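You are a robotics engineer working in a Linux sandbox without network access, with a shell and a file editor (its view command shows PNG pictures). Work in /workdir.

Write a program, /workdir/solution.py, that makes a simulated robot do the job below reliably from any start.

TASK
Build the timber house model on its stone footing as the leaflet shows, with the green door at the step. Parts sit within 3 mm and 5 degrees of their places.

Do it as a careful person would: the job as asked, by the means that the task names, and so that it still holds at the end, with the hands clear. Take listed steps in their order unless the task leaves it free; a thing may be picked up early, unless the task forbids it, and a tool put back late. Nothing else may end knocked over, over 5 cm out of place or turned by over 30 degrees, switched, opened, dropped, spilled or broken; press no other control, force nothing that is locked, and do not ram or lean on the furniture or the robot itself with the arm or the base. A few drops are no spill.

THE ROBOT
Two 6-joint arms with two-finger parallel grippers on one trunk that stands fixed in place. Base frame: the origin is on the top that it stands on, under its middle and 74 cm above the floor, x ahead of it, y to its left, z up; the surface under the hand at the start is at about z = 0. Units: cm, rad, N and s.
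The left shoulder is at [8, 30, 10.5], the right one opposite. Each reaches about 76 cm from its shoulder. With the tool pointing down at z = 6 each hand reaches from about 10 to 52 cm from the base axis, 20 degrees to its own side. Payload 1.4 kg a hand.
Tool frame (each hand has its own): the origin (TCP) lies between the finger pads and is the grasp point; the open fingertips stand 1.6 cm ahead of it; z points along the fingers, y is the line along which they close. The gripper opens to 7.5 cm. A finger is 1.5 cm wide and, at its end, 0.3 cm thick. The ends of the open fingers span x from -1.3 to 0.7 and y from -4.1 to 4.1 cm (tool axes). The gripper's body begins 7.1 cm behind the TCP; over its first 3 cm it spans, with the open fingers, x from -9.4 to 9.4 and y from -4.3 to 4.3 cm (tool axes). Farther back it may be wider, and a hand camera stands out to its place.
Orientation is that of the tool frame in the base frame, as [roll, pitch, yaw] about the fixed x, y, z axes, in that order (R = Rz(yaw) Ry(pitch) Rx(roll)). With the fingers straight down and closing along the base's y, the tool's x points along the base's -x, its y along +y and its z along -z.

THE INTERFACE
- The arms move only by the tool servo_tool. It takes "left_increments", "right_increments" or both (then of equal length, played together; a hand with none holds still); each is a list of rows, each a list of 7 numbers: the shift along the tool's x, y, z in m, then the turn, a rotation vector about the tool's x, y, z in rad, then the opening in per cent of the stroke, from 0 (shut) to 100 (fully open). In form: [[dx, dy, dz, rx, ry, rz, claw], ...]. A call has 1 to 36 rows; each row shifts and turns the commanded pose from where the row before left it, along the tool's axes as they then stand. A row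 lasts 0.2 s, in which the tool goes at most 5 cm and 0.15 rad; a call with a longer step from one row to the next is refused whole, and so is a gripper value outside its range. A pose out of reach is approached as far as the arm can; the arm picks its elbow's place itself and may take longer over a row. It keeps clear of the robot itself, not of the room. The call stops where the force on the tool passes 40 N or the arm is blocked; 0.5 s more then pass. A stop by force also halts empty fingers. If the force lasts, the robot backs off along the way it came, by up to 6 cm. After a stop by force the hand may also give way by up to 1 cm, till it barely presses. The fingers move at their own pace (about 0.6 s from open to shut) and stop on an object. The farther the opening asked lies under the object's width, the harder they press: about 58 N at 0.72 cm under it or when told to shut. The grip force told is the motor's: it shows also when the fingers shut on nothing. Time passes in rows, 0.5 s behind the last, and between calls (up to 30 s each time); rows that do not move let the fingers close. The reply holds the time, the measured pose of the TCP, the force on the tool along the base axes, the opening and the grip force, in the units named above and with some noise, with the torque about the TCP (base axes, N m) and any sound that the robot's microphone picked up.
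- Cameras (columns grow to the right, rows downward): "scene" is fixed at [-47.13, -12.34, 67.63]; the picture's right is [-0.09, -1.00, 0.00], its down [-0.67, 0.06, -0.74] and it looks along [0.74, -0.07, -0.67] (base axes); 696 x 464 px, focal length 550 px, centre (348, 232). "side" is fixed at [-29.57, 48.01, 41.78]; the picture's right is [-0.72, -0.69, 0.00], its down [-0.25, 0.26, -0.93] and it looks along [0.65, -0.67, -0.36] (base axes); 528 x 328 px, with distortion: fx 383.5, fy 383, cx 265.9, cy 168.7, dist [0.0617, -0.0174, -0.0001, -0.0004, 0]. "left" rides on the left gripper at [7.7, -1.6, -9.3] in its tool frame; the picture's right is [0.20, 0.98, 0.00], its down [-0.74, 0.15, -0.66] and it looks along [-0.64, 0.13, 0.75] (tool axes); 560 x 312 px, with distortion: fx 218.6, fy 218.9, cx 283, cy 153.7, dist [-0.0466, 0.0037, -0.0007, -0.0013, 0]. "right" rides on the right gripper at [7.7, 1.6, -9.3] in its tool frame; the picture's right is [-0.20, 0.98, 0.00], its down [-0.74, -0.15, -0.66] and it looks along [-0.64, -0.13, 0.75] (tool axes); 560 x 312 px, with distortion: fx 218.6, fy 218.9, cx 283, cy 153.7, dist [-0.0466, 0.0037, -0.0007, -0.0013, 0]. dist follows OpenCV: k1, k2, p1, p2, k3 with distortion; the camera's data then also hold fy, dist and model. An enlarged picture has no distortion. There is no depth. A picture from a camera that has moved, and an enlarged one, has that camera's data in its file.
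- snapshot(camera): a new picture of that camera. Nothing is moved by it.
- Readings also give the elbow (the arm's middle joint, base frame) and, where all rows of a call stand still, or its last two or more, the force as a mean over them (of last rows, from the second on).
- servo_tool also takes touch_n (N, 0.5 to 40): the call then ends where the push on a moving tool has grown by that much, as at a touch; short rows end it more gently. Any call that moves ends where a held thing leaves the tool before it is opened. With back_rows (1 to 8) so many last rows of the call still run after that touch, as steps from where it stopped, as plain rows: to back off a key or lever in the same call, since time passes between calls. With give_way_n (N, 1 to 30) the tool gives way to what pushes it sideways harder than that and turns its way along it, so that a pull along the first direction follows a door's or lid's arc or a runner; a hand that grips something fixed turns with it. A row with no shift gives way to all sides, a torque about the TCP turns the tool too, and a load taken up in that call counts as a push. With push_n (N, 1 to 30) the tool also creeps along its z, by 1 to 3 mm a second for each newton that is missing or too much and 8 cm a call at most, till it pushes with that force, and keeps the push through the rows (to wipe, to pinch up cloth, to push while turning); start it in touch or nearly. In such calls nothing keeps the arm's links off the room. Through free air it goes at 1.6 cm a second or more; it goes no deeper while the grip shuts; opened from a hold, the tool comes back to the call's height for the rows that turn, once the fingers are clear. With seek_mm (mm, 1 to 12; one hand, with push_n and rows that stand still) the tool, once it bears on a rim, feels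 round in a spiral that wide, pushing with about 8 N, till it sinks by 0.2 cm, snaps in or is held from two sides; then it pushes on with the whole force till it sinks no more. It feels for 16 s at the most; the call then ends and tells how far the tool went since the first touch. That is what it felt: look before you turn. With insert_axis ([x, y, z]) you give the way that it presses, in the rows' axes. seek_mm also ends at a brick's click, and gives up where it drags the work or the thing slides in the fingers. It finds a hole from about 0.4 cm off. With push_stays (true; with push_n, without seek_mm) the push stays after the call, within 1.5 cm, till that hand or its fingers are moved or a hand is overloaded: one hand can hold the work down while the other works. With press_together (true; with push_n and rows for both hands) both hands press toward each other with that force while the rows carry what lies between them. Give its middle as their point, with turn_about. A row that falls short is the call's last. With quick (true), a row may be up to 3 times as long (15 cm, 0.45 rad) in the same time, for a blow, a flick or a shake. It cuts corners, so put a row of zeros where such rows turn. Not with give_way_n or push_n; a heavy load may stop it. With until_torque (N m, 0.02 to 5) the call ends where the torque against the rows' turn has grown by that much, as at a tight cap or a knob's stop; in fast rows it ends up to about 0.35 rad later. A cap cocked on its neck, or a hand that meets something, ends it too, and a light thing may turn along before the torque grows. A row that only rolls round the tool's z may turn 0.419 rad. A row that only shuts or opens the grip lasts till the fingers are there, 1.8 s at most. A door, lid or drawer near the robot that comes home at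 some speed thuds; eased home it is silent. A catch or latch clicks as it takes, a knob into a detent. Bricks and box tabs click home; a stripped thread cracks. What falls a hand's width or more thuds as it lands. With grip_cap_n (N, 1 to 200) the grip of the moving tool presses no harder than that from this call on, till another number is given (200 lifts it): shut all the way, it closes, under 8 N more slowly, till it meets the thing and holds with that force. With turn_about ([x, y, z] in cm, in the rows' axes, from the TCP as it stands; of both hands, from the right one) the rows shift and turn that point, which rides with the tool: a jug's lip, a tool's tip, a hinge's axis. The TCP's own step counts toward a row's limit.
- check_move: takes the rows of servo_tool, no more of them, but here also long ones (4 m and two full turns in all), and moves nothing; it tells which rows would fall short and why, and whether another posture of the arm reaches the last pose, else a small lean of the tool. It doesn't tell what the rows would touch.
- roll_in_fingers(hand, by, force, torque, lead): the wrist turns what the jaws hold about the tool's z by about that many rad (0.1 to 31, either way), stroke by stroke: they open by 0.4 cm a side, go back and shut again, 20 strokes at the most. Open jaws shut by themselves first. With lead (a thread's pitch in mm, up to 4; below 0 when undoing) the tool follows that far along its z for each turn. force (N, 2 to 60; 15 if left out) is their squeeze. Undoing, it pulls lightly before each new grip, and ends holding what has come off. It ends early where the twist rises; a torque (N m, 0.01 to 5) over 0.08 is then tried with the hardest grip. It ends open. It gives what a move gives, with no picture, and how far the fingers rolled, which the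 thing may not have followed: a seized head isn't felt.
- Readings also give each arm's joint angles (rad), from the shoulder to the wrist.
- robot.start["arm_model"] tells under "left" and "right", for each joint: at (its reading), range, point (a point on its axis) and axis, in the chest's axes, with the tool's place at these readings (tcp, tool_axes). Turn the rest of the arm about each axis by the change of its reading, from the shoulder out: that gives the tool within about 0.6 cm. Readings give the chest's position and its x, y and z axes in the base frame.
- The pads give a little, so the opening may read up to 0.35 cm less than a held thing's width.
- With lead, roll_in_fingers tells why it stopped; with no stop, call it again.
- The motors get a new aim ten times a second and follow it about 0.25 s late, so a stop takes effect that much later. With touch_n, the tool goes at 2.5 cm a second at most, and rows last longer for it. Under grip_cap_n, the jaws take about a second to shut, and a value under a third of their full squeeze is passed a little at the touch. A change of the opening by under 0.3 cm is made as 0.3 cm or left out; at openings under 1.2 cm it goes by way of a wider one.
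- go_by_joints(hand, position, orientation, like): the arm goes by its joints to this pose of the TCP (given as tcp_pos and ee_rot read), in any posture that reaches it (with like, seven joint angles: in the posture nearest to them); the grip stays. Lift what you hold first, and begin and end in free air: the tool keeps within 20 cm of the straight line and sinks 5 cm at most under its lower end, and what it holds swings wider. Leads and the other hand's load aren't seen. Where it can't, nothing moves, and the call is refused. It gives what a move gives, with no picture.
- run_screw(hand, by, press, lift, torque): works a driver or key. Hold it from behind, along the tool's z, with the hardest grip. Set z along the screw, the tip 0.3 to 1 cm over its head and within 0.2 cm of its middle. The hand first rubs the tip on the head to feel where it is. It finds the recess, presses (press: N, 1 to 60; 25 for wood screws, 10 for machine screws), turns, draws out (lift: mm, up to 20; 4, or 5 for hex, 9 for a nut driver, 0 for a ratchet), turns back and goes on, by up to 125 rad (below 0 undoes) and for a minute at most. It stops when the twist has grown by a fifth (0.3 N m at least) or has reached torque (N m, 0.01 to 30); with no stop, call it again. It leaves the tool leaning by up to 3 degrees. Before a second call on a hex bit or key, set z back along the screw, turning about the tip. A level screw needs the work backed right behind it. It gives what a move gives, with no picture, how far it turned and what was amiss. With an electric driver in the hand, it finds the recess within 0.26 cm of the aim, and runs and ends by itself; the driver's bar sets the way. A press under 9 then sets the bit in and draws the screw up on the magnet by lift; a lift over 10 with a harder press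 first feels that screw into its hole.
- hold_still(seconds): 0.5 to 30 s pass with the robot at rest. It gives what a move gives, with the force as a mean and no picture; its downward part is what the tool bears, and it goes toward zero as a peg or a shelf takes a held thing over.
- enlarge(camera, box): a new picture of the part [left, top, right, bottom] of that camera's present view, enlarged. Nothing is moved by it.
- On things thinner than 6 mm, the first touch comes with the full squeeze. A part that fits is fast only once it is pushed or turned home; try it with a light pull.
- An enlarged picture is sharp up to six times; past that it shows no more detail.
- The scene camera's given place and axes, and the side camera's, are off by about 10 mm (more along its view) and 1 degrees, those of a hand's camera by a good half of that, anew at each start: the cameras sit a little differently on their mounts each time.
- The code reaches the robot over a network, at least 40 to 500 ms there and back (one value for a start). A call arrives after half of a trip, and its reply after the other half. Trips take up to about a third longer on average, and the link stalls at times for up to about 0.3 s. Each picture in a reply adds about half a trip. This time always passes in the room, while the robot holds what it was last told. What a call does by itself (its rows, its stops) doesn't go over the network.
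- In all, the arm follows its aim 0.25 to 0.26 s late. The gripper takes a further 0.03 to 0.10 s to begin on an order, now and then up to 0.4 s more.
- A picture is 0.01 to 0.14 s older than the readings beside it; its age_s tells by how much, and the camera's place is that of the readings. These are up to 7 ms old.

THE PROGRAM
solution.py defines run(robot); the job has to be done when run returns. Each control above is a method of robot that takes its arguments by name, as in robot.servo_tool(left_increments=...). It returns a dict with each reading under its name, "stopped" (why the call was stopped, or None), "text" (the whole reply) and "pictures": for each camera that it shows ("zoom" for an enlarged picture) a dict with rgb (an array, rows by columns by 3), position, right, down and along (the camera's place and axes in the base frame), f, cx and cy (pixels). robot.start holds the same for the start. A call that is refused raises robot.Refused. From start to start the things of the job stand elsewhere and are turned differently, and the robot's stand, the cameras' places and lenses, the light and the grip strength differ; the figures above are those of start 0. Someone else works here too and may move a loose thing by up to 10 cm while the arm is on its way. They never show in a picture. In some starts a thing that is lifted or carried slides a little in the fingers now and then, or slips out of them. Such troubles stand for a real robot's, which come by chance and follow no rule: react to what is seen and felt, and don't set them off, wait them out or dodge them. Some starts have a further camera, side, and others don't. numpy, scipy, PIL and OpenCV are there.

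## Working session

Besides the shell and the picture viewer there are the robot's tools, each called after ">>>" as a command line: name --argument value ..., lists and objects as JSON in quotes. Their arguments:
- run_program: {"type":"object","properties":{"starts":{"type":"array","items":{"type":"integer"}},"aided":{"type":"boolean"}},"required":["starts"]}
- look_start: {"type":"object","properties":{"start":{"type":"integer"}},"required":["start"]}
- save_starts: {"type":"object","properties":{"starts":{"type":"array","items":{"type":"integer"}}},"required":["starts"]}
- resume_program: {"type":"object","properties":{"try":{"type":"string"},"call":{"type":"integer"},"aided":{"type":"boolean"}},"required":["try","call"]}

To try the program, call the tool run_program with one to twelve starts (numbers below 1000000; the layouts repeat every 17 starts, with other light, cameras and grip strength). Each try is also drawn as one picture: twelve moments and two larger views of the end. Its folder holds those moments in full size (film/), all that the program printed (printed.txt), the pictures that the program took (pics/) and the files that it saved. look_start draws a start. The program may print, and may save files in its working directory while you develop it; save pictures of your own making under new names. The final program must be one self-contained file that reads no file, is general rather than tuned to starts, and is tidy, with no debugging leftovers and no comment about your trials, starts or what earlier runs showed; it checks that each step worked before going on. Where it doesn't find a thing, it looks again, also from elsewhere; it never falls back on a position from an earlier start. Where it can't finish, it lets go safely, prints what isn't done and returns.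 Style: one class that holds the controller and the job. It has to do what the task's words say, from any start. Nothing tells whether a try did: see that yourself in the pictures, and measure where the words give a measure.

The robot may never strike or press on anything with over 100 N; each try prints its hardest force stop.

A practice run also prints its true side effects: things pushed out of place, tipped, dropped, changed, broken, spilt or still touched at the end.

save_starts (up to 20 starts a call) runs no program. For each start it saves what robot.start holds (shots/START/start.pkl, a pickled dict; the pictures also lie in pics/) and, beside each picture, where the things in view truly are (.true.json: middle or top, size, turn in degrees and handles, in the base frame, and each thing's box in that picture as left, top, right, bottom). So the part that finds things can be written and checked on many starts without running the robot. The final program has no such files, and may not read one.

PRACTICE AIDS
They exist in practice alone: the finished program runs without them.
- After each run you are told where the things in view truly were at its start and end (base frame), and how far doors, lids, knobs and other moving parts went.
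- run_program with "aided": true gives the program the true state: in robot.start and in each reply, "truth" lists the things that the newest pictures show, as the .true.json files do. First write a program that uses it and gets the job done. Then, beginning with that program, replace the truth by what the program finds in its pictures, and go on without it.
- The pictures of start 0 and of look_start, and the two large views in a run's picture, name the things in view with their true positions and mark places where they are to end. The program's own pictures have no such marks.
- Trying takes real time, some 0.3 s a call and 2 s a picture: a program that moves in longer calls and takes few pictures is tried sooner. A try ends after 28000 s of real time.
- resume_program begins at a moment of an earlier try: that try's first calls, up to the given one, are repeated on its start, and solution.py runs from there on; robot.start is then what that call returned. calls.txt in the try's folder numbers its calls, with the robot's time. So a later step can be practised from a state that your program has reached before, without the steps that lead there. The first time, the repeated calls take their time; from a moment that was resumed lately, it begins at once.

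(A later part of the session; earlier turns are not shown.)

```bash
cd /workdir && cat src/d_move.py
```

```text
    # ------------------------------------------------------------ moving

    def rows(self, arm, aims):
        """The rows that lead through these joint aims, and the pose that they end in."""
        rows, command = [], arm.command
        for pose in forward(np.array(aims)):
            step = (to_twist(inv(command) @ pose) / ROW_UNITS).round(4)
            command = command @ from_twist(step * ROW_UNITS)
            rows.append([*step.tolist(), float(arm.claw)])
        return {arm.name + "_increments": rows}, command

    def allowed(self, arm, corners):
        """Whether the robot would follow a way through these angles: it keeps its own distance from itself."""
        aims = self.paced(arm, self.readings_for(arm, np.array(corners)))
        aims = aims[::-1 - len(aims) // 36][::-1]
        return "fall short" not in self.robot.check_move(**self.rows(arm, aims)[0])["text"]

    def play(self, arm, aims, **options):
        """Send the arm through these joint aims, a row each where that is not too long."""
        path = np.vstack([arm.aim, aims])
        if np.isnan(path).any():
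            raise RuntimeError(f"the {arm.name} arm does not reach")
        aims = np.vstack([np.linspace(a, b, 2 + int(effort / 1.15))[1:]
                          for a, b, effort in zip(path, path[1:], efforts(path))])
        for start in range(0, len(aims), 36):
            rows, command = self.rows(arm, aims[start:start + 36])
            reply = self.robot.servo_tool(**rows, **options)
            arm.command, arm.aim = command, inverse(command)
            self.take_readings(reply)
            if reply["stopped"] or np.abs(arm.stance.read - arm.aim).max() > 0.08:
                print('   short', arm.stance.read, arm.aim, reply['text'][:80])  # DEBUG
                self.take_readings(reply, fresh=arm)
                raise RuntimeError(f"the {arm.name} arm was stopped: {reply['stopped'] or 'it fell short'}")
            if arm.held and arm.stance.gap < EMPTY:
                raise RuntimeError(f"the {arm.held.kind} has slipped out")

    def paced(self, arm, corners):
        """Aims along straight joint moves through the corners, easing in and out."""
        corners = [arm.aim, *corners]
        path = np.vstack([np.linspace(a, b, 24, endpoint=False) for a, b in zip(corners, corners[1:])] + corners[-1:])
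        effort = np.r_[0, np.cumsum(efforts(path) + 1e-9)]
        speeds = np.r_[0.25, 0.6, np.ones(int(effort[-1])), 0.6, 0.25]
        marks = np.cumsum(speeds) / speeds.sum() * effort[-1]
        return np.column_stack([np.interp(marks, effort, joint) for joint in path.T])

    def solve(self, arm, poses):
        """Angles for tool poses. Where the wrist does not bend so far, the tool leans out about its low end."""
        poses = inv(self.shoulder(arm)) @ poses
        pivot = arm.held.local[:3, 3] if arm.held else TIP
        for _ in range(12):
            angles = inverse(poses)
            excess = np.nan_to_num(self.readings_for(arm, angles)[..., 3] - UPPER[3] + 0.05).clip(0)
            if excess.max() < 1e-3:
                break
            hinge = shift(*np.moveaxis(poses @ [*pivot, 1], -1, 0)[:3]) @ turn(2, np.nan_to_num(angles[..., 0]))
            poses = hinge @ turn(1, -0.7 * excess) @ inv(hinge) @ poses
        return angles

    def readings_for(self, arm, angles):
        zero, sag, _, rest = arm.errors[:24].reshape(4, 6)
        return angles - zero - sag * gravity_torques(angles) - rest

    def set_gap(self, arm, gap, **options):
        arm.claw = float(np.clip(100 * gap / STROKE, 0, 100))
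        self.play(arm, [arm.aim] * 2, **options)

    def other(self, arm):
        return self.arms[arm is self.arms[0]]

    def clearance(self, arm, angles, gap, scene, load=None, alone=False):
        """For each row of angles, the least room around the arm and its load (points in the tool's frame)."""
        centres, radii = self.balls(arm, angles, gap)
        radii = radii + 0.5 * (np.arange(len(radii)) >= 2 * len(FINGER_BALLS))
        own, own_radii = centres[:, -8:], radii[-8:]
        centres, radii = centres[:, :-2], radii[:-2]
        if load is not None:
            centres = np.concatenate([apply(self.shoulder(arm) @ forward(angles), load), centres], 1)
            radii = np.r_[np.zeros(len(load)), radii]
        other = self.other(arm)
        fixed = [STAND_BALLS, self.standing_balls(other)[-2:] + [0, 0, 0, 3]]
        if not alone:
            fixed += [self.standing_balls(other)[3::2] + [0, 0, -sink, 1.5 + self.shyness] for sink in other.sinks]
        fixed = np.vstack(fixed)
        to_fixed = (cdist(centres.reshape(-1, 3), fixed[:, :3]) - fixed[:, 3]).min(1).reshape(centres.shape[:2])
        room = np.minimum(distance(scene, centres), to_fixed)
        hand = centres[:, :-15]
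        room[:, :-15] = np.minimum.reduce([
            room[:, :-15], hand[..., 2] - self.headroom,
            (np.linalg.norm(hand[:, :, None] - own[:, None], axis=-1) - own_radii).min(-1) - 0.7,
            -(hand[..., :2] @ self.bounds[:, :2].T + self.bounds[:, 2]).max(-1)])
        above_table = (centres[..., 2] - radii).min(1)
        return np.minimum((room - radii).min(1), np.where(above_table < 1, 4 * above_table, above_table + 3))

    def mark_bounds(self):
        """Nothing is known of the room, so the hands keep near the robot and the things of the job."""
        points = [(x, y) for x in (0, 42) for y in (-30, 30)]
        points += [p for shape, pose in self.scene() for p in apply(pose, shape.corners)[:, :2]]
        self.bounds = ConvexHull(points).equations - [0, 0, OVERHANG]

    def room_to_move(self, arm, angles):
        """The clearance of the arm as it now is, with what it holds."""
        load = arm.held and apply(arm.held.local, arm.held.shape.skin)
        return self.clearance(arm, angles, arm.stance.gap, self.scene([arm.held]), load)

    def postures(self, arm, count):
        """Random joint angles that hold the hand over the table."""
        angles = self.random.uniform([-0.8, -0.7, 0.6, 0.4, -1.1, -1.95], [2.2, 0.9, 2.2, 1.5, 1.1, 1.95], (30000, 6))
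        angles[:, 0] *= -arm.side
        angles = angles[np.abs(angles[:, 1:4].sum(1) - 2.6) < 0.9]
        tools = (self.shoulder(arm) @ forward(angles))[:, :3, 3]
        over = (tools[:, 2] > self.headroom + 4) & (tools[:, :2] @ self.bounds[:, :2].T + self.bounds[:, 2] < -4).all(1)
        angles = angles[over][:count]
        return angles[joint_room(angles) > 0.04]

    def route(self, arm, goal):
        """Corners of a free way to the goal's angles, or None. Near its ends it may be as tight as they are."""
        ends = np.array([self.angles(arm), goal])
        tight = np.minimum(self.room_to_move(arm, ends) - 0.25, MARGIN)

        def spare(angles):
            margin = np.minimum((tight + 0.1 * np.abs(angles[:, None] - ends) @ LEVERS).min(1), MARGIN)
            within = joint_room(angles) > min(0, *joint_room(ends)) - 0.01
            return np.where(within, self.room_to_move(arm, angles) - margin, -1)

        def free(a, b):
            return spare(np.linspace(a, b, 3 + int(np.abs(b - a) @ LEVERS / 2.5))).min() >= 0

        if free(*ends):
            return [goal]
        nodes = [ends - [0, lean, lift, -tip * (lean + lift), 0, 0]
                 for lean in (0, 0.15, 0.4) for lift in (-0.1, 0.1, 0.3, 0.6) for tip in (0, 1)]
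        nodes += [self.postures(arm, 350), [PARKED]]
        for spread in (0.08, 0.15, 0.25, 0.4):
            shares = np.r_[[0, 1] * 25, self.random.random(30)][:, None]
            nodes.append(ends[0] + shares * (ends[1] - ends[0]) + spread * self.random.normal(size=(len(shares), 6)))
        nodes = np.vstack(nodes)
        nodes = np.vstack([ends, nodes[spare(nodes) > 0.3]])
        costs, tried = cdist(nodes * LEVERS, nodes * LEVERS) ** 1.3 + 10, set()
        for _ in range(400):
            before = dijkstra(costs, indices=1, return_predecessors=True)[1]
            if before[0] < 0:
                break
            path = [0]
            while path[-1] != 1:
                path.append(before[path[-1]])
            for a, b in zip(path, path[1:]):
                if (a, b) not in tried and not free(nodes[a], nodes[b]):
                    costs[a, b] = costs[b, a] = np.inf
                    break
                tried.add((a, b))
            else:
                return list(nodes[path[1:]])
        return None

    def try_travel(self, arm, goal, *beyond):
        """Go to the goal's angles if there is a free way, and the robot allows it and the angles beyond."""
        if np.isnan([goal, *beyond]).any():
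            return False
        arm.way = UP
        if np.abs(goal - self.angles(arm)).max() < 0.03:
            return True
        for shyness in (0, 2, 4):
            self.shyness = shyness
            corners = self.route(arm, goal)
            self.shyness = 0
            if corners is None:
                break
            if self.allowed(arm, [*corners, *beyond]):
                arm.leads = []
                self.play(arm, self.paced(arm, self.readings_for(arm, np.array(corners))))
                return True
        return False

    def travel(self, arm, goal, *beyond):
        if not self.try_travel(arm, goal, *beyond):
            raise RuntimeError(f"the {arm.name} arm has no free way")

    def make_way(self, arm, angles):
        """Park the other arm where it leaves this one room at these angles."""
        other = self.other(arm)
        needed = self.balls(arm, angles, STROKE)[0].reshape(-1, 3)
        choices = np.array([PARKED + [pan * other.side, lean, -lean, 0, 0, 0]
                            for lean in (0, 0.35) for pan in (0, 0.35, 0.7)])
        room = [min(cdist(centres, needed).min(), 18) for centres in self.balls(other, choices, 0)[0]]
        self.travel(other, choices[np.argmax(room * (self.room_to_move(other, choices) > MARGIN))])

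    def unfold(self, arm):
        """Draw the hand straight back from where it starts, then raise it."""
        arm.claw = 0.0
        step = to_twist(inv(arm.command) @ forward(PARKED + [0, 0.2, 0.4, 0, 0, 0]))
        line = inverse(np.array([arm.command @ from_twist(step * share) for share in np.linspace(0.2, 1, 5)]))
        self.play(arm, self.paced(arm, [*line, PARKED]))

    def aims_for(self, arm, poses, senses):
        """The aims that bring the tool to these poses when the joints come turning in these senses."""
        lead = LEAD_BIAS + senses * LEAD
        for earlier, seen in arm.leads[-4:]:
            lead = lead + (earlier == senses) * (seen - lead) * 0.5
        return self.readings_for(arm, self.solve(arm, poses)) + (1 + arm.errors[12:18]) * lead

    def slide(self, arm, goal):
        """Move the tool straight along its way, in or out, to the goal."""
        height = (self.pose(arm) - goal)[:3, 3] @ arm.way
        shares = np.linspace(0, 1, 4 + int(abs(height) / 0.7))
        line = along(arm.way, height * (1 - shares) ** 1.3) @ goal
        senses = np.sign(np.gradient(self.solve(arm, line), axis=0))
        aims = np.where(SIDEWAYS & (arm.way[2] == 1), arm.aim, self.aims_for(arm, line, senses))[1:]
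        self.play(arm, aims, **({"touch_n": TOUCH_FORCE} if height > 0 else {}))

    def withdraw(self, arm, least=0):
        """Draw the hand straight out along its way by so much at least, and on till it is clear of things."""
        poses = along(arm.way, least + np.arange(16)) @ self.pose(arm)
        angles = self.solve(arm, poses)
        angles = angles[np.minimum.accumulate(joint_room(self.readings_for(arm, angles))) > -0.05]
        best = 0
        if len(angles):
            room = np.minimum(self.room_to_move(arm, angles), 1.5)
            best = np.argmax(room - 0.02 * np.arange(len(room)) - 9 * (np.minimum.accumulate(room) < room[0] - 0.5))
        while best and not self.allowed(arm, [angles[best]]):
            best //= 2
        if least + best:
            self.slide(arm, poses[best])

    def steer(self, arm, goal, points, tolerance):
        """Come along the hand's way onto the goal, anew till the points (tool frame) are in line with their places.

        The joints stick, so small corrections fail; each joint backs off and comes again from the same side.
        """
        wanted, idle = self.solve(arm, goal), SIDEWAYS & (arm.way[2] == 1)
        climb = self.solve(arm, along(arm.way, 1.2) @ goal) - wanted
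        if np.isnan(climb).any():
            raise RuntimeError(f"the {arm.name} arm does not reach")
        senses = np.where(idle, 1, -np.sign(climb))
        climb = np.where(idle, 0, -senses * np.maximum(np.abs(climb), 3.5 * LEAD))

        def miss(joints):
            tools = self.shoulder(arm) @ forward(np.array([np.where(joints, self.angles(arm), wanted), wanted]))
            offsets = np.subtract(*apply(tools, points))
            return np.linalg.norm(offsets - 0.7 * np.outer(offsets @ arm.way, arm.way), axis=1).max()

        for attempt in range(6):
            if arm.leads and miss(True) < tolerance * (1 + 0.15 * attempt):
                break
            again = idle & [not arm.leads or miss(joint) > 0.4 * tolerance for joint in np.eye(6, dtype=bool)]
            aim = np.where(idle & ~again, arm.aim, self.aims_for(arm, goal, senses))
            back = again * 4 * LEAD
            if np.abs(aim - arm.aim).max() < 0.05:
                rows = [np.where(idle, arm.aim, aim + climb)]
            else:
                rows = list(self.paced(arm, [aim + climb - back]))
            rows += [aim + climb - back * share for share in ((1, 1, 0.5, 0.2, 0) if again.any() else (0,))]
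            rows += [aim + climb * share for share in (0.7, 0.4, 0.2, 0.07, 0)]
            self.play(arm, rows)
            arm.leads.append((senses * (again | ~idle), arm.aim - arm.stance.read))
        if miss(True) > 1:
            raise RuntimeError(f"the {arm.name} arm does not get there")
        print('      steered', round(miss(True),2), ((self.angles(arm)-wanted)*1000).round(0))  # DEBUG
```

```bash
cd /workdir && sed -n 1,260p src/e_find.py
```

```text
    # ------------------------------------------------------------ looking

    def enlarge(self, camera, area):
        reply = self.robot.enlarge(camera=camera.name, box=[int(round(side)) for side in area])
        return self.make_view(camera, reply["pictures"]["zoom"])

    def overview(self, camera):
        return self.enlarge(camera, (0, 0, *camera.lens["rgb"].shape[1::-1]))

    def close_ups(self, points, cameras, border=1.0):
        """Enlarged views of the points, from those of the cameras that have some of them in sight."""
        views = []
        for camera in cameras:
            view = self.make_view(camera, camera.lens)
            seen = apply(inv(self.viewpoint(camera)[0]), points)
            seen = seen[in_sight(view, seen, 8)]
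            if len(seen) < 3:
                continue
            size, bulge = np.array(view.rgb.shape[1::-1]), camera.lens.get("dist", [0])[0]
            pixels = project(view, seen) - view.centre
            pixels = view.centre + pixels * (1 + bulge * (pixels ** 2).sum(1, keepdims=True) / view.focal ** 2)
            share = ((np.ptp(pixels, axis=0) + 2 * border * view.focal / seen[:, 2].mean()) / size).max()
            half = size / 2 * np.clip(share, 1 / 5.5, 1)
            middle = np.clip((pixels.min(0) + pixels.max(0)) / 2, half, size - half)
            views.append(self.enlarge(camera, (*(middle - half), *(middle + half))))
        return views

    def outline(self, thing):
        return apply(self.pose(thing), thing.shape.skin)

    def face(self, arm, points, others=(), without=(), elevation=50):
        """Move the arm to where its camera sees the points from near, and not as the other eyes do."""
        middle = points.mean(0)

        def worth(eyes):
            ways = unit(eyes - middle)
            value = np.exp(-((np.arcsin(ways[:, 2]) / DEG - elevation) / 35) ** 2)
            value *= np.minimum((14 + np.ptp(points, axis=0).max() / 2) / np.linalg.norm(eyes - middle, axis=1), 1)
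            for eye in others:
                value *= 1.03 - (ways @ unit(eye - middle)).clip(0) ** 3
            return value[:, None]

        self.go_to_see(arm, points[::1 + len(points) // 40], worth, without)

    def eye(self, camera, stance=None):
        return self.viewpoint(camera, stance)[0][:3, 3]

    def go_to_see(self, arm, points, worth, without=()):
        """Move the arm, if it can, to where its camera sees the most of the points.

        worth(eyes) tells what a sight of each point from each of these places of the camera is worth.
        """
        angles = self.postures(arm, 4000)
        eyes = self.shoulder(arm) @ forward(angles) @ arm.mount @ from_twist(arm.errors[-6:])
        view = self.make_view(arm, arm.lens, self.standing_balls(arm)[:-15])
        seen = in_sight(view, apply(inv(eyes), points), 25) * worth(eyes[:, :3, 3])
        effort = np.abs(angles - arm.stance.read) @ LEVERS / 600
        best = np.argsort(-seen.sum(1) * (1 - effort))[:400]
        best = best[self.room_to_move(arm, angles[best]) > MARGIN + 1][:40]
        balls = np.vstack([STAND_BALLS, self.standing_balls(self.other(arm))])
        scene = self.scene(without)
        for k in best:
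            eye = shift(*-eyes[k, :3, 3])
            rays, centres = apply(eye, points), apply(eye, balls[:, :3])
            shares = np.clip(rays @ centres.T / (rays ** 2).sum(1, keepdims=True), 0, 0.97)
            seen[k] *= (np.linalg.norm(shares[..., None] * rays[:, None] - centres, axis=2) > balls[:, 3]).all(1)
            seen[k] *= cast([(shape, eye @ pose) for shape, pose in scene], rays).depth > 0.97
        for k in sorted(best, key=lambda k: -seen[k].sum() * (1 - effort[k]))[:4]:
            if seen[k].any() and self.try_travel(arm, angles[k]):
                break

    def scan(self, arm, views, points, count):
        """Add views from above that show the points where the views so far show them least."""
        def worth(eyes):
            offsets = eyes[:, None] - points
            alike = np.einsum("npk,vpk->nvp", unit(offsets), ways).clip(0) ** 4
            return np.minimum(40 / np.linalg.norm(offsets, axis=2), 1) ** 2 * unit(offsets)[..., 2] / (1 + 2 * (alike * seen).sum(1)) ** 2

        for _ in range(count):
            places = np.array([self.viewpoint(view.camera, view.stance)[0] for view in views])
            ways = unit(places[:, None, :3, 3] - points)
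            seen = np.array([in_sight(view, apply(inv(place), points)) * (1 if view.camera is arm else 0.4)
                             for view, place in zip(views, places)])
            self.go_to_see(arm, points, worth)
            views.append(self.keep(self.overview(arm)))
        self.travel(arm, PARKED)
        return views[-count:]

    # ------------------------------------------------------------ finding the parts

    def candidates(self, group, views, rests, count, near=(25, 0), reach=65, without=()):
        """The likeliest (score, pose) of a group of (shape, pose) by its paints, within a circle on the table."""
        shape = group[0][0]
        cell = max(0.4, shape.radius / 18)
        xs, ys = (middle + np.arange(-reach, reach, cell) for middle in near)
        ground = np.stack(np.meshgrid(xs, ys), -1)
        eyes = [self.viewpoint(view.camera, view.stance)[0] for view in views]
        evidence, found = {}, []

        def layer(height, paint):
            if paint not in evidence:
                evidence[paint] = [paint_evidence(view, paint, self.scene(without, eye)) for view, eye in zip(views, eyes)]
            cells, total = np.insert(ground, 2, height, axis=2).astype(np.float32), np.float32([0.05, 0.7])
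            for view, eye, picture in zip(views, eyes, evidence[paint]):
                points = cv2.transform(cells, inv(eye)[:3])
                seen = cv2.remap(picture, project(view, points).astype(np.float32), None, cv2.INTER_LINEAR)
                total = total + seen * in_sight(view, points)[..., None]
            return total[..., 0] / total[..., 1]

        bare = cv2.medianBlur(np.uint8(layer(0, GREY) > 0.25), 5)
        on_table = distance_transform_edt(distance_transform_edt(1 - bare) * cell < 10) * cell > 11.5
        for rest in rests:
            cuts = level_cuts([(member, rest @ pose) for member, pose in group], cell)
            layers = [(layer(height, paint), kernel) for height, paint, kernel in cuts]
            best, best_yaw = np.full(ground.shape[:2], -1.0), np.zeros(ground.shape[:2])
            for yaw in np.linspace(0, 2 * np.pi, 4 * int(3 + min(shape.radius, 9)), endpoint=False):
                spin = cv2.getRotationMatrix2D((len(layers[0][1]) // 2,) * 2, -yaw / DEG, 1)
                score = sum(cv2.filter2D(cut, -1, cv2.warpAffine(kernel, spin, kernel.shape)) for cut, kernel in layers)
                best_yaw[score > best] = yaw
                best = np.maximum(best, score)
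            best *= np.maximum(on_table, 0.4 if len(views) > 1 else 1) * (np.linalg.norm(ground - near, axis=2) < reach)
            rows, columns = np.nonzero((best == maximum_filter(best, 9)) & (best > 0.06))
            found += [(best[r, c], shift(xs[c], ys[r]) @ turn(2, best_yaw[r, c]) @ rest) for r, c in zip(rows, columns)]
        return sorted(found, key=lambda candidate: -candidate[0])[:count]

    def tumbled(self, thing, views, near, reach):
        """The likeliest poses of a thing by its paints, however it lies or leans on others with one axis level.

        They are bred from random ones, each given as x, y, z, yaw, tilt and the axis that is level.
        """
        points, normals, paints = surface_samples(thing.shape, 160, self.random)
        points, corners = points - thing.shape.middle, thing.shape.skin - thing.shape.middle
        eyes = [self.viewpoint(view.camera, view.stance)[0] for view in views]
        maps = [unexplained(view, self.scene([thing], eye), set(paints)) for view, eye in zip(views, eyes)]
        size, above = int(4 * (reach + 12)), shift(near[0], near[1], 900)
        cells = np.insert(np.indices((size, size)).reshape(2, -1).T / 2 - size / 4, 2, -900, axis=1)
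        heights = 900 - cast(self.scene([thing], above), cells / 900).depth.reshape(size, size)
        heights = maximum_filter(heights.clip(0), 2)

        def poses_of(genes):
            x, y, z, yaw, tilt, axis = genes.T
            return shift(x, y, z) @ turn(2, yaw) @ turn(0, tilt) @ LEVEL_AXES[axis.astype(int)]

        def gaps(poses):
            places = apply(poses, corners)
            i, j = np.moveaxis((2 * (places[..., :2] - near) + size / 2 + 0.5).clip(0, size - 1).astype(int), -1, 0)
            return np.maximum((places[..., 2] - heights[i, j]).min(1), 0) + np.minimum(places[..., 2].min(1), 0)

        def settled(genes, share):
            some = self.random.random(len(genes)) < share
            genes[some, 4] = np.round(genes[some, 4] / (np.pi / 2)) * np.pi / 2
            genes[:, :2] = genes[:, :2].clip(near - reach, near + reach)
            gap = gaps(poses_of(genes))
            genes[:, 2] -= gap - gap.clip(0, 0.3)
            return genes

        def scores(genes, count, penalty):
            poses, total = poses_of(genes), 0
            for view, eye, (depth, shares) in zip(views, eyes, maps):
                seen = (inv(eye) @ poses).astype(np.float32)
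                places = apply(seen, points[:count].astype(np.float32))
                facing = -(unit(seen[:, None, :3, 3]) @ seen[:, :3, :3])[:, 0] @ normals[:count].T
                pixels = project(view, places) / 2 + 0.5
                column, row = np.moveaxis(pixels.clip(0, np.array(depth.shape[::-1]) - 1).astype(int), -1, 0)
                shows = (np.abs(pixels[..., 0] - column) + np.abs(pixels[..., 1] - row) < 2) & (places[..., 2] > 2)
                shows &= places[..., 2] < depth[row, column] + 0.3
                total += (np.nan_to_num(shares[paints[:count], row, column] - penalty) * shows * facing.clip(0)).sum(1)
            return total * (1 + 0.05 * (np.abs(np.sin(2 * genes[:, 4])) < 1e-6))

        genes = self.random.random((20000, 6)) * [2 * reach, 2 * reach, 1, 2 * np.pi, 2 * np.pi, 3]
        genes[:, :2] += near - reach
        genes[:, 2] = 25 * genes[:, 2] ** 2
        genes = settled(genes, 0.4)
        genes = genes[np.argsort(-scores(genes, 40, 0.05))[:240]]
        for progress in np.linspace(0, 1, 20):
            brood = genes.repeat(25, 0)
            brood += self.random.normal(size=brood.shape) * [1.5, 1.5, 1.5, 0.5, 0.5, 0] * 0.08 ** progress
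            brood = settled(brood, 0.2)
            brood[::25] = genes
            worth = scores(brood, int(40 + 120 * progress), 0.1 + 0.3 * progress).reshape(-1, 25)
            genes = brood[25 * np.arange(len(genes)) + worth.argmax(1)]
            genes = genes[np.argsort(-worth.max(1))[:max(int(0.87 * len(genes)), 30)]]
        distinct = []
        for pose in poses_of(genes) @ shift(*-thing.shape.middle):
            skin = apply(pose, thing.shape.skin)
            if all(cdist(skin, apply(other, thing.shape.points)).min(1).mean() > 0.3 for other in distinct):
                distinct.append(pose)
        return distinct[:6]

    def anchor(self, thing, view, seen):
        """Take in that a view shows the thing roughly at this pose (camera frame)."""
        corners = box(*np.column_stack([thing.shape.low, thing.shape.high]).ravel())[1::2] * [0.7, 0.7, 1]
        expected = apply(inv(self.viewpoint(view.camera, view.stance)[0]) @ self.pose(thing), corners)
        miss = (project(view, apply(seen, corners)) - project(view, expected)).ravel()
        slopes = self.pixel_slopes(view, expected.repeat(2, 0), np.tile(np.eye(2), (4, 1)),
                                   np.full(8, [t is thing for t in self.things].index(True)))
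        spread = slopes @ self.cov @ slopes.T + np.diag((0.9 * view.focal / expected[:, 2].repeat(2)) ** 2)
        if miss @ np.linalg.solve(spread, miss) > 35:
            return False
        gain = self.cov @ slopes.T @ inv(spread)
        self.correct(gain @ miss)
        self.cov -= gain @ spread @ gain.T
        return True

    def checked_fit(self, views, things=None, least=0.5):
        """A fit that is undone unless enough of the expected edges are then seen."""
        before = self.belief()
        self.fit(views, things)
        things = things or self.things
        shown = sum(t.shown for t in things)
        if shown > 2 and sum(t.shown * t.match for t in things) > least * shown:
            return True
        self.restore(before)
        return False

    def family(self, thing):
        return [thing] + [t for t in self.things if t.parent is thing]

    def try_out(self, thing, guesses, views, spread=ON_TABLE, parent=None):
        """Take that one of the guesses at a thing, (kind, pose), which the views bear out best.

        Returns (support, pose) for each guess, the best first, or nothing where none holds.
        """
        before, outcomes = self.belief(), []
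        for kind, pose in guesses:
            thing.kind, thing.shape = kind, SHAPES[kind]
            self.attach(thing, parent, pose, spread)
            self.fit(views, self.family(thing))
            outcomes.append((sum(t.shown * (t.match - 0.45) for t in self.family(thing)), thing.local, self.belief()))
            self.restore(before)
        outcomes.sort(key=lambda outcome: -outcome[0])
        self.last = outcomes and (round(float(outcomes[0][0]), 1), [(round(float(f['shown']), 1), round(float(f['match']), 2)) for t, f in outcomes[0][2][2] if t is thing])  # DEBUG
        if not outcomes or outcomes[0][0] < 1:
            return []
        self.restore(outcomes[0][2])
        return [outcome[:2] for outcome in outcomes]

    def seek(self, thing, views, near, reach, rivals=()):
        """Look for a thing on the table by its paints, check the likeliest places by its edges, give the support."""
        kind, middle = thing.kind, [*thing.shape.middle, 1]
        spread = ON_TABLE * [*[max(1, thing.shape.radius / 8)] * 2, 1, 1, 1, 1]
        group = [(member.shape, inv(self.pose(thing)) @ self.pose(member)) for member in self.family(thing)]
        found = self.candidates(group, views, [np.eye(4)] + fallen_rests(kind), 8, near, reach, self.family(thing))
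        print(thing.kind, [(round(float(s),2), p[:2,3].round(1).tolist()) for s,p in found])  # DEBUG
        before, best, most = self.belief(), None, 0
        while found and most < SURE:
            here = [np.linalg.norm((pose - found[0][1]) @ middle) < 3.5 for _, pose in found]
            guesses = [(name, turned) for (_, pose), close in zip(found, here) if close
                       for name in (kind, *rivals) for turned in lookalikes(kind, pose)]
            found = [candidate for candidate, close in zip(found, here) if not close]
            support = self.try_hard(thing, guesses, views, spread)
            if support > most:
                most, best = support, self.belief()
            self.restore(before)
        self.restore(best or before)
        thing.support = most  # DEBUG
        return most

    def try_hard(self, thing, guesses, views, spread):
```

```bash
cd /workdir && sed -n 261,500p src/e_find.py
```

```text
        """Try out the guesses, and more round the best where only some of its edges have caught."""
        before = self.belief()
        outcomes = self.try_out(thing, guesses, views, spread)
        print('      ', guesses[0][1][:3, 3].round(1), self.last)  # DEBUG
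        if outcomes and thing.match < 0.8:
            kind, pose = thing.kind, thing.local
            nudges = np.vstack([np.zeros(6), 2 * spread * self.random.normal(size=(8, 6))])
            self.restore(before)
            outcomes = self.try_out(thing, [(kind, nudged(pose, nudge)) for nudge in nudges], views, spread)
            print('         ', self.last)  # DEBUG
        return outcomes[0][0] if outcomes else 0

    def seek_anyhow(self, thing, views, near, reach):
        """Look for a thing on the table, and for a part that has been handled also leaning or lying on others."""
        before, support = self.belief(), self.seek(thing, views, near, reach)
        if not self.surveyed or thing.kind not in PARTS or (support > SURE and thing.match > 0.85):
            return support
        on_table, poses = self.belief(), [thing.local] * bool(support)
        self.restore(before)
        poses += self.tumbled(thing, views, near, reach)
        guesses = [(thing.kind, pose) for rough in poses for pose in flipped(thing.kind, rough)]
        askew = self.try_hard(thing, guesses, views, ASKEW)
        if askew > (1.15 * support + 2) * bool(support):
            return askew
        self.restore(on_table)
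        return support

    def read_grooves(self, post, views):
        """Gather which faces of a post are dark along their middle. Turns it to suit, and tells if it had to."""
        grid = np.array([[(1, y, z) for y in (-0.8, -0.6, -0.2, 0, 0.2, 0.6, 0.8)] for z in np.arange(1, 7.5, 0.7)])
        signs = post.grooves.copy()
        for view, quarter in itertools.product(views, range(4)):
            eye = self.viewpoint(view.camera, view.stance)[0]
            face = inv(eye) @ self.pose(post) @ turn(2, quarter * np.pi / 2)
            facing, points = unit(inv(face)[:2, 3] - [1, 0])[0], apply(face, grid)
            points = points[in_sight(view, points).all(1)]
            if facing < 0.45 or len(points) < 3 or facing * view.focal < 7 * points[0, 0, 2]:
                continue
            hidden = cast(self.scene([post], eye), points.reshape(-1, 3)).depth.reshape(-1, 7) < 1
            pixels = project(view, points[~hidden.any(1)]).astype(np.float32)
            if len(pixels) > 2:
                light = np.log(cv2.remap(cv2.blur(view.rgb, (2, 2)), pixels, None, cv2.INTER_LINEAR).sum(2) + 25.0)
                darker = np.minimum(light[:, :2].max(1), light[:, 5:].max(1)) - light[:, 2:5].min(1)
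                signs[quarter % 2] += (-1) ** (quarter // 2) * facing * np.clip((np.median(darker) - 0.25) / 0.15, -1, 1)
                self.note_groove(post, view, quarter, facing, np.median(darker), len(pixels))  # DEBUG
        quarters = [[0, 3], [1, 2]][int(signs[0] < -0.3)][int(signs[1] < -0.3)]
        post.local = post.local @ turn(2, quarters * np.pi / 2)
        post.grooves = np.clip(signs @ turn(2, quarters * np.pi / 2)[:2, :2], -3, 3)
        return quarters > 0

    def study(self, thing):
        """Look at a thing closely from several sides, till it is plain where it is and which way round."""
        views, thing.sure = [], False
        for _ in range(6):
            pose = self.pose(thing)
            arm = min(self.arms, key=lambda arm: np.linalg.norm((arm.shoulder - pose)[:2, 3]) + 99 * bool(arm.held)
                      + 6 * sum(view.camera is arm for view in views))
            self.make_way(arm, self.angles(arm))
            self.face(arm, self.outline(thing), [self.eye(view.camera, view.stance) for view in views], [thing], 55)
            self.checked_fit([self.overview(arm)], [other for other in self.things if other.sure])
            views += [self.keep(view) for view in self.close_ups(self.outline(thing), [arm], 3.5)]
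            if len(views) < 2:
                continue
            poses = [thing.local] if thing.parent else flipped(thing.kind, thing.local)
            if thing.kind == "post" and pose[2, 2] > 0.9 and not thing.parent:
                poses = thing.local @ turn(2, np.arange(12) * np.pi / 6)
            outcomes = self.try_out(thing, [(thing.kind, guess) for guess in poses], views, thing.spread, thing.parent)
            print('   study', thing.kind, len(views), outcomes and round(outcomes[0][0], 1), round(thing.match, 2))  # DEBUG
            thing.sure = bool(outcomes) and thing.match > 0.55 and outcomes[0][0] > 3.5
            if thing.sure and thing.kind == "post":
                thing.grooves = np.zeros(2)
                if self.read_grooves(thing, views):
                    self.try_out(thing, [("post", thing.local)], views, thing.spread, thing.parent)
                print('      grooves', thing.grooves)  # DEBUG
                if thing.grooves.min() < 0.6 and len(views) < 4:
                    continue
            if thing.sure or (not self.seek_anyhow(thing, views, pose[:2, 3], 9) and len(views) > 2):
                break
        self.discard(views)
        return thing.sure

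    def find_again(self, thing, reaches):
        """Search ever wider round the place where a thing was last known to be."""
        last = apply(self.pose(thing), thing.shape.middle[None])[0]
        views = [self.overview(camera) for camera in self.fixed]
        for reach in reaches:
            self.attach(thing, None, NOWHERE, ON_TABLE)
            ground = np.array([(x, y, 1) for x in np.linspace(-1, 1, 9) for y in np.linspace(-1, 1, 9)])
            ground = ground * [reach, reach, 1] + [*last[:2], 0]
            for arm in self.arms:
                if not arm.held:
                    self.make_way(arm, self.angles(arm))
                    for view in self.scan(arm, views, ground, 2 + reach // 25):
                        self.checked_fit([view])
            if self.seek_anyhow(thing, self.trusted(views), last[:2], reach + 3) and self.study(thing):
                break
        self.discard(views)
        return thing.sure

    def review(self):
        """Make sure of the things that have not shown as expected; with a part in hand, only of the house."""
        for thing in self.family(self.things[0]) if self.held() else self.things:
            if thing.sure:
                continue
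            print('REVIEW', thing.kind, self.pose(thing)[:3, 3].round(1))  # DEBUG
            former, fallen = (thing.parent, thing.local, thing.spread), thing.spread is FALLING
            tops = [self.outline(member)[:, 2].max() for member in self.family(thing) if thing.kind not in PARTS]
            self.headroom = max([LOOSE_HEIGHT, *tops])
            try:
                for arm in self.arms:
                    self.withdraw(arm)
                reaches = (12, 16, 28, 60) if fallen or self.troubles > 2 else (12, 16)
                (not fallen and self.study(thing)) or self.find_again(thing, reaches)
            finally:
                self.headroom = -np.inf
                if not thing.sure:
                    self.attach(thing, *former)
            print('   ->', thing.sure, self.pose(thing)[:3, 3].round(1), self.pose(thing)[2, :3].round(2))  # DEBUG
            if fallen and not thing.sure:
                raise RuntimeError(f"the {thing.kind} is not found")
            if thing.spread is ASKEW:
                self.settle(thing)
            thing.sure = True
            self.mark_bounds()

    def settle(self, thing):
        """A part that has come to rest on the footing or the rack goes with that. It is the first to be taken."""
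        thing.stray = True
        for base in self.things[:1] + self.of_kind("rack"):
            local = inv(self.pose(base)) @ self.pose(thing)
            if (np.abs(local[:2] @ [*thing.shape.middle, 1]) < base.shape.high[:2]).all():
                self.attach(thing, base, local, SET_DOWN)

    def footing_sightings(self, views):
        """(score, view, pose in the camera's frame) for each view that shows the footing, the best first."""
        group = [(SHAPES["footing"], np.eye(4))]
        return sorted(((score, view, inv(self.viewpoint(view.camera, view.stance)[0]) @ pose) for view in views
                       for score, pose in self.candidates(group, [view], [np.eye(4)], 1, without=self.things)
                       if score > 0.22),
                      key=lambda sighting: -sighting[0])

    def register(self, views):
        """Bring the cameras into line with each other by the footing."""
        sightings = self.footing_sightings(views)
        if sightings and not self.things:
            _, view, seen = sightings[0]
            self.add_thing("footing", self.viewpoint(view.camera, view.stance)[0] @ seen, ON_TABLE * [8, 8, 1, 1, 1, 2])
        agreeing = [view for _, view, seen in sightings if self.anchor(self.things[0], view, seen)]
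        fits = [self.checked_fit([view], self.things[:1]) for view in agreeing]
        print([round(float(s[0]),2) for s in sightings], [v.camera.name for v in agreeing], fits)  # DEBUG
        return sum(fits)

    def trusted(self, views):
        """The views whose camera's place is well known."""
        known = self.locate(next(thing for thing in self.things if thing.sure))[1]
        places = [self.viewpoint(view.camera, view.stance) for view in views]
        return [view for view, (eye, slopes) in zip(views, places)
                if self.vagueness(slopes - known, (eye @ [0, -10, 35, 1])[:3]).max() < 0.6]

    def of_kind(self, kind):
        return [thing for thing in self.things if thing.kind == kind]

    def missing(self):
        return [kind for kind, number in STOCK.items() for _ in range(number - len(self.of_kind(kind)))]

    def find_new(self, kind, views):
        rivals = {"plate", "ridge beam"} & set(self.missing()) - {kind} if kind in ("plate", "ridge beam") else ()
        thing = self.add_thing(kind)
        support = self.seek(thing, views, self.pose(self.things[0])[:2, 3], self.spread, rivals)
        if support:
            thing.sure = kind != "post" and (support >= SURE or kind not in PARTS)
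            return thing
        self.remove(thing)
        return None

    def find_walls(self, views):
        if not self.of_kind("rack"):
            rack = self.find_new("full rack", views)
            if not rack:
                return
            rack.kind, rack.shape = "rack", SHAPES["rack"]
        rack = self.of_kind("rack")[0]
        for slot in SLOTS:
            kinds = sorted({kind for kind in self.missing() if kind.endswith("wall")})
            if kinds and not any(abs(wall.local[1, 3] - slot) < 1 for wall in self.family(rack)[1:]):
                wall = self.add_thing(kinds[0])
                if not self.try_out(wall, [(kind, shift(0, slot, 0.6)) for kind in kinds], views, IN_SLOT, rack):
                    self.remove(wall)

    def find_missing(self, views):
        for kind in STOCK:
            if kind.endswith("wall"):
                if kind in self.missing():
                    self.find_walls(self.trusted(views))
            else:
                while kind in self.missing() and self.find_new(kind, self.trusted(views)):
                    pass

    def survey(self):
        """Look over the table from above until every part is found."""
        self.things, self.headroom = [], 26.5
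        self.restore(self.unlearned)
        self.mark_bounds()
        views = [self.overview(camera) for camera in self.fixed]
        ground = np.array([(x, y, 2.0) for x in range(-12, 70, 7) for y in range(-56, 57, 7)])
        middle = ground[np.linalg.norm(ground - [33, 0, 2], axis=1) < 25]
        for _ in range(4):
            for arm in self.arms:
                self.scan(arm, views, middle, 2)
            if len(self.footing_sightings(views)) > 1 and self.register(views):
                break
        else:
            raise RuntimeError("the footing is not found")
        corners = apply(self.pose(self.things[0]), block(11, 9, 2.1, 2.1)[::2])
        for arm in self.arms:
            self.register(self.scan(arm, views, corners, 2))
        ground = ground[np.linalg.norm(ground - corners.mean(0), axis=1) < 48]
        for self.spread in (49, 49, 53, 58):
            above = shift(-6, 0, -45)
            ground = ground[cast(self.scene(seen_from=inv(above)), apply(above, ground)).depth > 0.9]
            for arm in self.arms:
                for view in self.scan(arm, views, ground, 4):
                    self.checked_fit([view])
            self.find_missing(views)
            self.mark_bounds()
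            if self.of_kind("leaflet"):
                self.headroom = LOOSE_HEIGHT
                for thing in [thing for thing in self.things if not thing.sure]:
                    if not self.study(thing):
                        self.remove(thing)
            if not self.missing():
                break
        else:
            raise RuntimeError("not found: " + ", ".join(self.missing()))
        for view in views:
            if view.stance is None:
                self.checked_fit([view])
        self.discard(views)
        self.mark_bounds()
        self.headroom, self.surveyed = -np.inf, True
```

```bash
cd /workdir && cat src/f_plan.py
```

```text
    # ------------------------------------------------------------ choosing grasps

    def rise(self, thing, pose, tools, ways):
        """How far out along their ways from these tool poses the fingers are clear of the thing at this pose."""
        tips = (tools @ [*TIP, 1])[..., :3]
        return np.maximum((ways @ apply(pose, thing.shape.corners).T).max(-1) - (tips * ways).sum(-1) + HOVER, 3.5)

    def grasps(self, thing):
        """The ways to hold a thing; where it is held, that one as it truly is."""
        poses = PARTS[thing.kind].grasps.copy()
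        for arm in self.arms:
            if arm.held is thing:
                poses[arm.grasp] = inv(thing.local)
        return poses

    def ease(self, arm, thing, pose, slant=0, fitting=False):
        """For each grasp, how easily the arm comes straight to the thing at this pose; -inf where it can't.

        Fitting, the thing comes down with the hand into its place on the house.
        """
        part, tools = PARTS[thing.kind], pose @ self.grasps(thing)
        worth, level = np.full(len(tools), -np.inf), np.abs(tools[:, 2, 1])
        suits = part.firm | (not fitting) | ((np.arange(len(tools)) == arm.grasp) & (arm.held is thing))
        usable = np.flatnonzero((level < 0.85) & (tools[:, 2, 2] < 0.1) & suits)
        usable = usable[joint_room(inverse(inv(self.shoulder(arm)) @ tools[usable])) > -0.1]
        if not len(usable):
            return worth
        tools = tools[usable]
        ways = UP if fitting else way_out(tools, slant)
        top = np.maximum(self.rise(thing, pose, tools, ways), fitting * (part.passes + HOVER))
        heights = np.linspace(0, 1, 4)[:, None] * top
        heights[1] = part.enters + 0.4 if fitting else 1.5
        angles = self.solve(arm, along(ways, heights) @ tools)
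        lean = np.linalg.norm((self.shoulder(arm) @ forward(angles) - tools)[..., :3, :3], axis=(2, 3)) / np.sqrt(2)
        room = joint_room(self.readings_for(arm, angles)).min(0)
        reached = (room > 0.02) & (lean[:2].max(0) < 0.02) & (lean[3] < 0.35)
        scene = self.scene([thing]) + [(thing.shape, pose)]
        clear = np.zeros(len(tools))
        for width in set(part.widths[usable[reached]]):
            some = reached & (part.widths[usable] == width)
            clear[some] = self.clearance(arm, angles[:, some].reshape(-1, 6), min(width + LEEWAY, STROKE), scene,
                                         alone=True).reshape(4, -1).min(0)
        clear[(clear > 0.05) & ~part.firm[usable]] += 0.2  # makeshift grips are meant to graze
        reach = np.linalg.norm(tools[:, :2, 3] - arm.shoulder[:2, 3], axis=1)
        merit = (np.interp(clear, [0.05, 0.3, 0.9], [-12, 0.6, 1.8]) + np.interp(room, [0.02, 0.035, 0.2], [-5, 0.2, 1])
                 - 3 * lean[3] - 1.5 * tools[:, 2, 2] - 0.01 * reach - 2 * level[usable] - slant)
        for earlier in [tool for mover, tool in self.attempts if mover is arm]:
            off = inv(earlier) @ tools
            merit -= 3 * np.exp(-(np.linalg.norm(off[:, :3, 3], axis=1) / 5) ** 2 - (angle_of(off) / 0.45) ** 2)
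        worth[usable] = np.where(clear > 0.05, merit, -np.inf)
        return worth - part.drawbacks

    def eases(self, thing, pose, **options):
        return np.array([self.ease(arm, thing, pose, **options) for arm in self.arms])

    def slants(self, thing):
        return SLANTS[:1] if thing.parent else SLANTS

    def picks(self, thing):
        """The same for taking the thing from where it is; in a hand, it has its grasp."""
        if not any(held is thing for held in self.held()):
            return np.max([self.eases(thing, self.pose(thing), slant=slant) for slant in self.slants(thing)], axis=0)
        indices = np.arange(len(PARTS[thing.kind].grasps))
        return np.where([(indices == arm.grasp) & (arm.held is thing) for arm in self.arms], 0, -np.inf)

    def make_plan(self, thing, worths, parent=None, goal=None):
        """The best of the worths by arm and grasp, to bring the thing to the goal in the parent's frame."""
        arm, index = np.unravel_index(worths.argmax(), worths.shape)
        return Record(thing=thing, arm=self.arms[arm], index=index, grasp=self.grasps(thing)[index], taker=None,
                      width=PARTS[thing.kind].widths[index], parent=parent, goal=goal, worth=worths.max())

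    def free_spots(self, thing, count):
        """Poses for a thing on free parts of the table: upright, or on the side that is down now."""
        sides = [*turn(0, np.arange(4) * np.pi / 2), *turn(1, np.array([1, 3]) * np.pi / 2)]
        rests = [np.eye(4), resting(thing.shape, max(sides, key=lambda side: side[2] @ self.pose(thing)[2]))]
        x, y, yaw = self.random.uniform([0, -50, 0], [55, 50, 2 * np.pi], (40 * count, 3)).T
        spots = shift(x, y) @ turn(2, yaw) @ np.resize(rests, (len(x), 4, 4))
        points = apply(spots, thing.shape.skin[::3])
        inside = (points[..., :2] @ self.bounds[:, :2].T + self.bounds[:, 2] < -OVERHANG).all((1, 2))
        near = np.abs(np.hypot(x - 6, 30 - np.abs(y)) - 33) < 13
        spots, points = spots[inside & near], points[inside & near]
        to_mast = np.linalg.norm(points[..., :2], axis=-1).min(1) - 8
        room = np.minimum(distance(self.scene([thing]), points).min(1), to_mast)
        return spots[np.argsort(-np.minimum(room, 5) + self.random.random(len(room)))][:count]

    def stopovers(self, thing, pick, fit, count):
        """Plans to set the thing down where it can be taken anew, once or twice over."""
        spots = [*self.free_spots(thing, count), *thing.spots]
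        stops = np.array([self.eases(thing, spot) for spot in spots])
        if thing.kind.endswith("wall"):  # a wall stands badly by itself
            stops -= DETOUR / 2
        onward = (stops + fit).max((1, 2))
        further = np.array([((stops + stop).max((1, 2)) + onward).max() for stop in stops]) - DETOUR
        return [self.make_plan(thing, pick + stop + rest - DETOUR, None, spot)
                for spot, stop, rest in zip(spots, stops, np.maximum(onward, further))]

    def handovers(self, thing, pick, fit, count):
        """Plans to pass the thing to the other hand, which may in turn pass it back."""
        part, grasps = PARTS[thing.kind], self.grasps(thing)
        rankings = [*pick, *fit, *[np.where(part.firm, 0, -np.inf)] * 2]
        some = np.unique([np.argsort(3 * self.random.random(len(grasps)) - worth)[:count] for worth in rankings])
        hands = np.array([self.hand_balls(self.arms[0], min(width + LEEWAY, STROKE)) for width in part.widths[some]])
        centres, radii = apply(grasps[some], hands[..., :3]), hands[0, :, 3]
        apart = np.array([((cdist(hand, centres.reshape(-1, 3)) - radii[:, None]).min(0).reshape(len(some), -1)
                           - radii).min(1) for hand in centres])
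        room = (distance([(thing.shape, np.eye(4))], centres) - radii).min(1)
        diverging = grasps[some, :3, 2] @ grasps[some, :3, 2].T < 0.6
        passing = np.where((apart > 0.4) & diverging & (room > 0.25) & part.firm[some],
                           2 * np.minimum(apart, 1.5) - DETOUR, -np.inf)
        value = fit[:, some]
        value = np.maximum(value, (passing + value[::-1, None]).max(2))
        worths = pick[:, some, None] + passing + value[::-1, None]
        plans = []
        for flat in np.argsort(self.random.random(worths.size) - worths.ravel())[:count // 2]:
            side, gives, takes = np.unravel_index(flat, worths.shape)
            if np.isfinite(worths[side, gives, takes]) and sum(np.isfinite(plan.worth) for plan in plans) < 4:
                chosen = np.full((2, *pick.shape), -np.inf)
                chosen[0, side, some[gives]] = chosen[1, 1 - side, some[takes]] = worths[side, gives, takes]
                plan, taker = (self.make_plan(thing, worth) for worth in chosen)
                merit, plan.goal = self.meeting(plan, taker)
                plan.taker, plan.worth = taker, plan.worth + merit
                plans.append(plan)
        return plans

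    def meeting(self, giver, taker):
        """(merit, pose) of a place in the air where two arms hold a thing at once; best low over the bare table."""
        thing, scene = giver.thing, self.scene([giver.thing])
        poses = self.shoulder(giver.arm) @ forward(self.postures(giver.arm, 8000)) @ inv(giver.grasp)
        poses = poses[(poses @ taker.grasp)[:, 2, 2] < 0.1]
        angles = [inverse(inv(self.shoulder(plan.arm)) @ poses @ plan.grasp @ shift(z=[[0], [-8]]))
                  for plan in (giver, taker)]
        room = joint_room(np.array(angles)).min((0, 1))
        best = np.argsort(0.004 * poses[:, 2, 3] - np.minimum(room, 0.2))[:60]
        best = best[room[best] > 0.08]
        if not len(best):
            return -np.inf, None
        points = apply(poses[best], thing.shape.skin[::2])
        clear = np.minimum(distance(scene, points), points[..., 2]).min(1)
        bodies = []
        for plan, own in zip((giver, taker), angles):
            around = self.clearance(plan.arm, own[:, best].reshape(-1, 6), STROKE, scene, alone=True)
            clear = np.minimum(clear, around.reshape(2, -1).min(0))
            centres, radii = self.balls(plan.arm, own[0, best], 0)
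            bodies.append(centres)
        gaps = np.linalg.norm(bodies[0][:, :, None] - bodies[1][:, None], axis=-1) - radii - radii[:, None]
        clear = np.minimum(clear, np.minimum(gaps[:, -17:].min((1, 2)), gaps[:, :, -17:].min((1, 2))) - 2)
        below = distance(scene, points * [1, 1, 0]).min(1)
        merit = (np.where(clear > 1.5, 0.4 * np.minimum(clear, 4.5), -np.inf) + 5 * np.minimum(room[best], 0.2)
                 + 0.15 * np.minimum(below, 6) - 0.04 * poses[best, 2, 3])
        return merit.max(), poses[best[merit.argmax()]]

    def choose(self, things, place):
        """The next move that brings one of the things to its place, or to where it gets another grasp."""
        footing, kind = self.things[0], things[0].kind
        goals = place @ PARTS[kind].turns
        picks = [self.picks(thing) for thing in things]
        fits = [[self.eases(thing, self.pose(footing) @ goal, fitting=True) for goal in goals] for thing in things]
        plans = [self.make_plan(thing, pick + fit, footing, goal)
                 for thing, pick, own in zip(things, picks, fits) for fit, goal in zip(own, goals)]
        for detours, count, enough in ((None, 0, 0), (self.stopovers, 30, -3), (self.handovers, 20, -6),
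                                       (self.stopovers, 100, -9), (self.handovers, 40, -np.inf)):
            for thing, pick, own in zip(things, picks, fits):
                if detours and np.isfinite(pick).any():
                    plans += detours(thing, pick, np.max(own, axis=0), count)
            best = max(plans, key=lambda plan: plan.worth)
            if best.worth > enough:
                best.thing.spots = [] if best.parent or best.taker else [best.goal]
                return best
        raise RuntimeError(f"no grasp brings the {kind} to its place")
```

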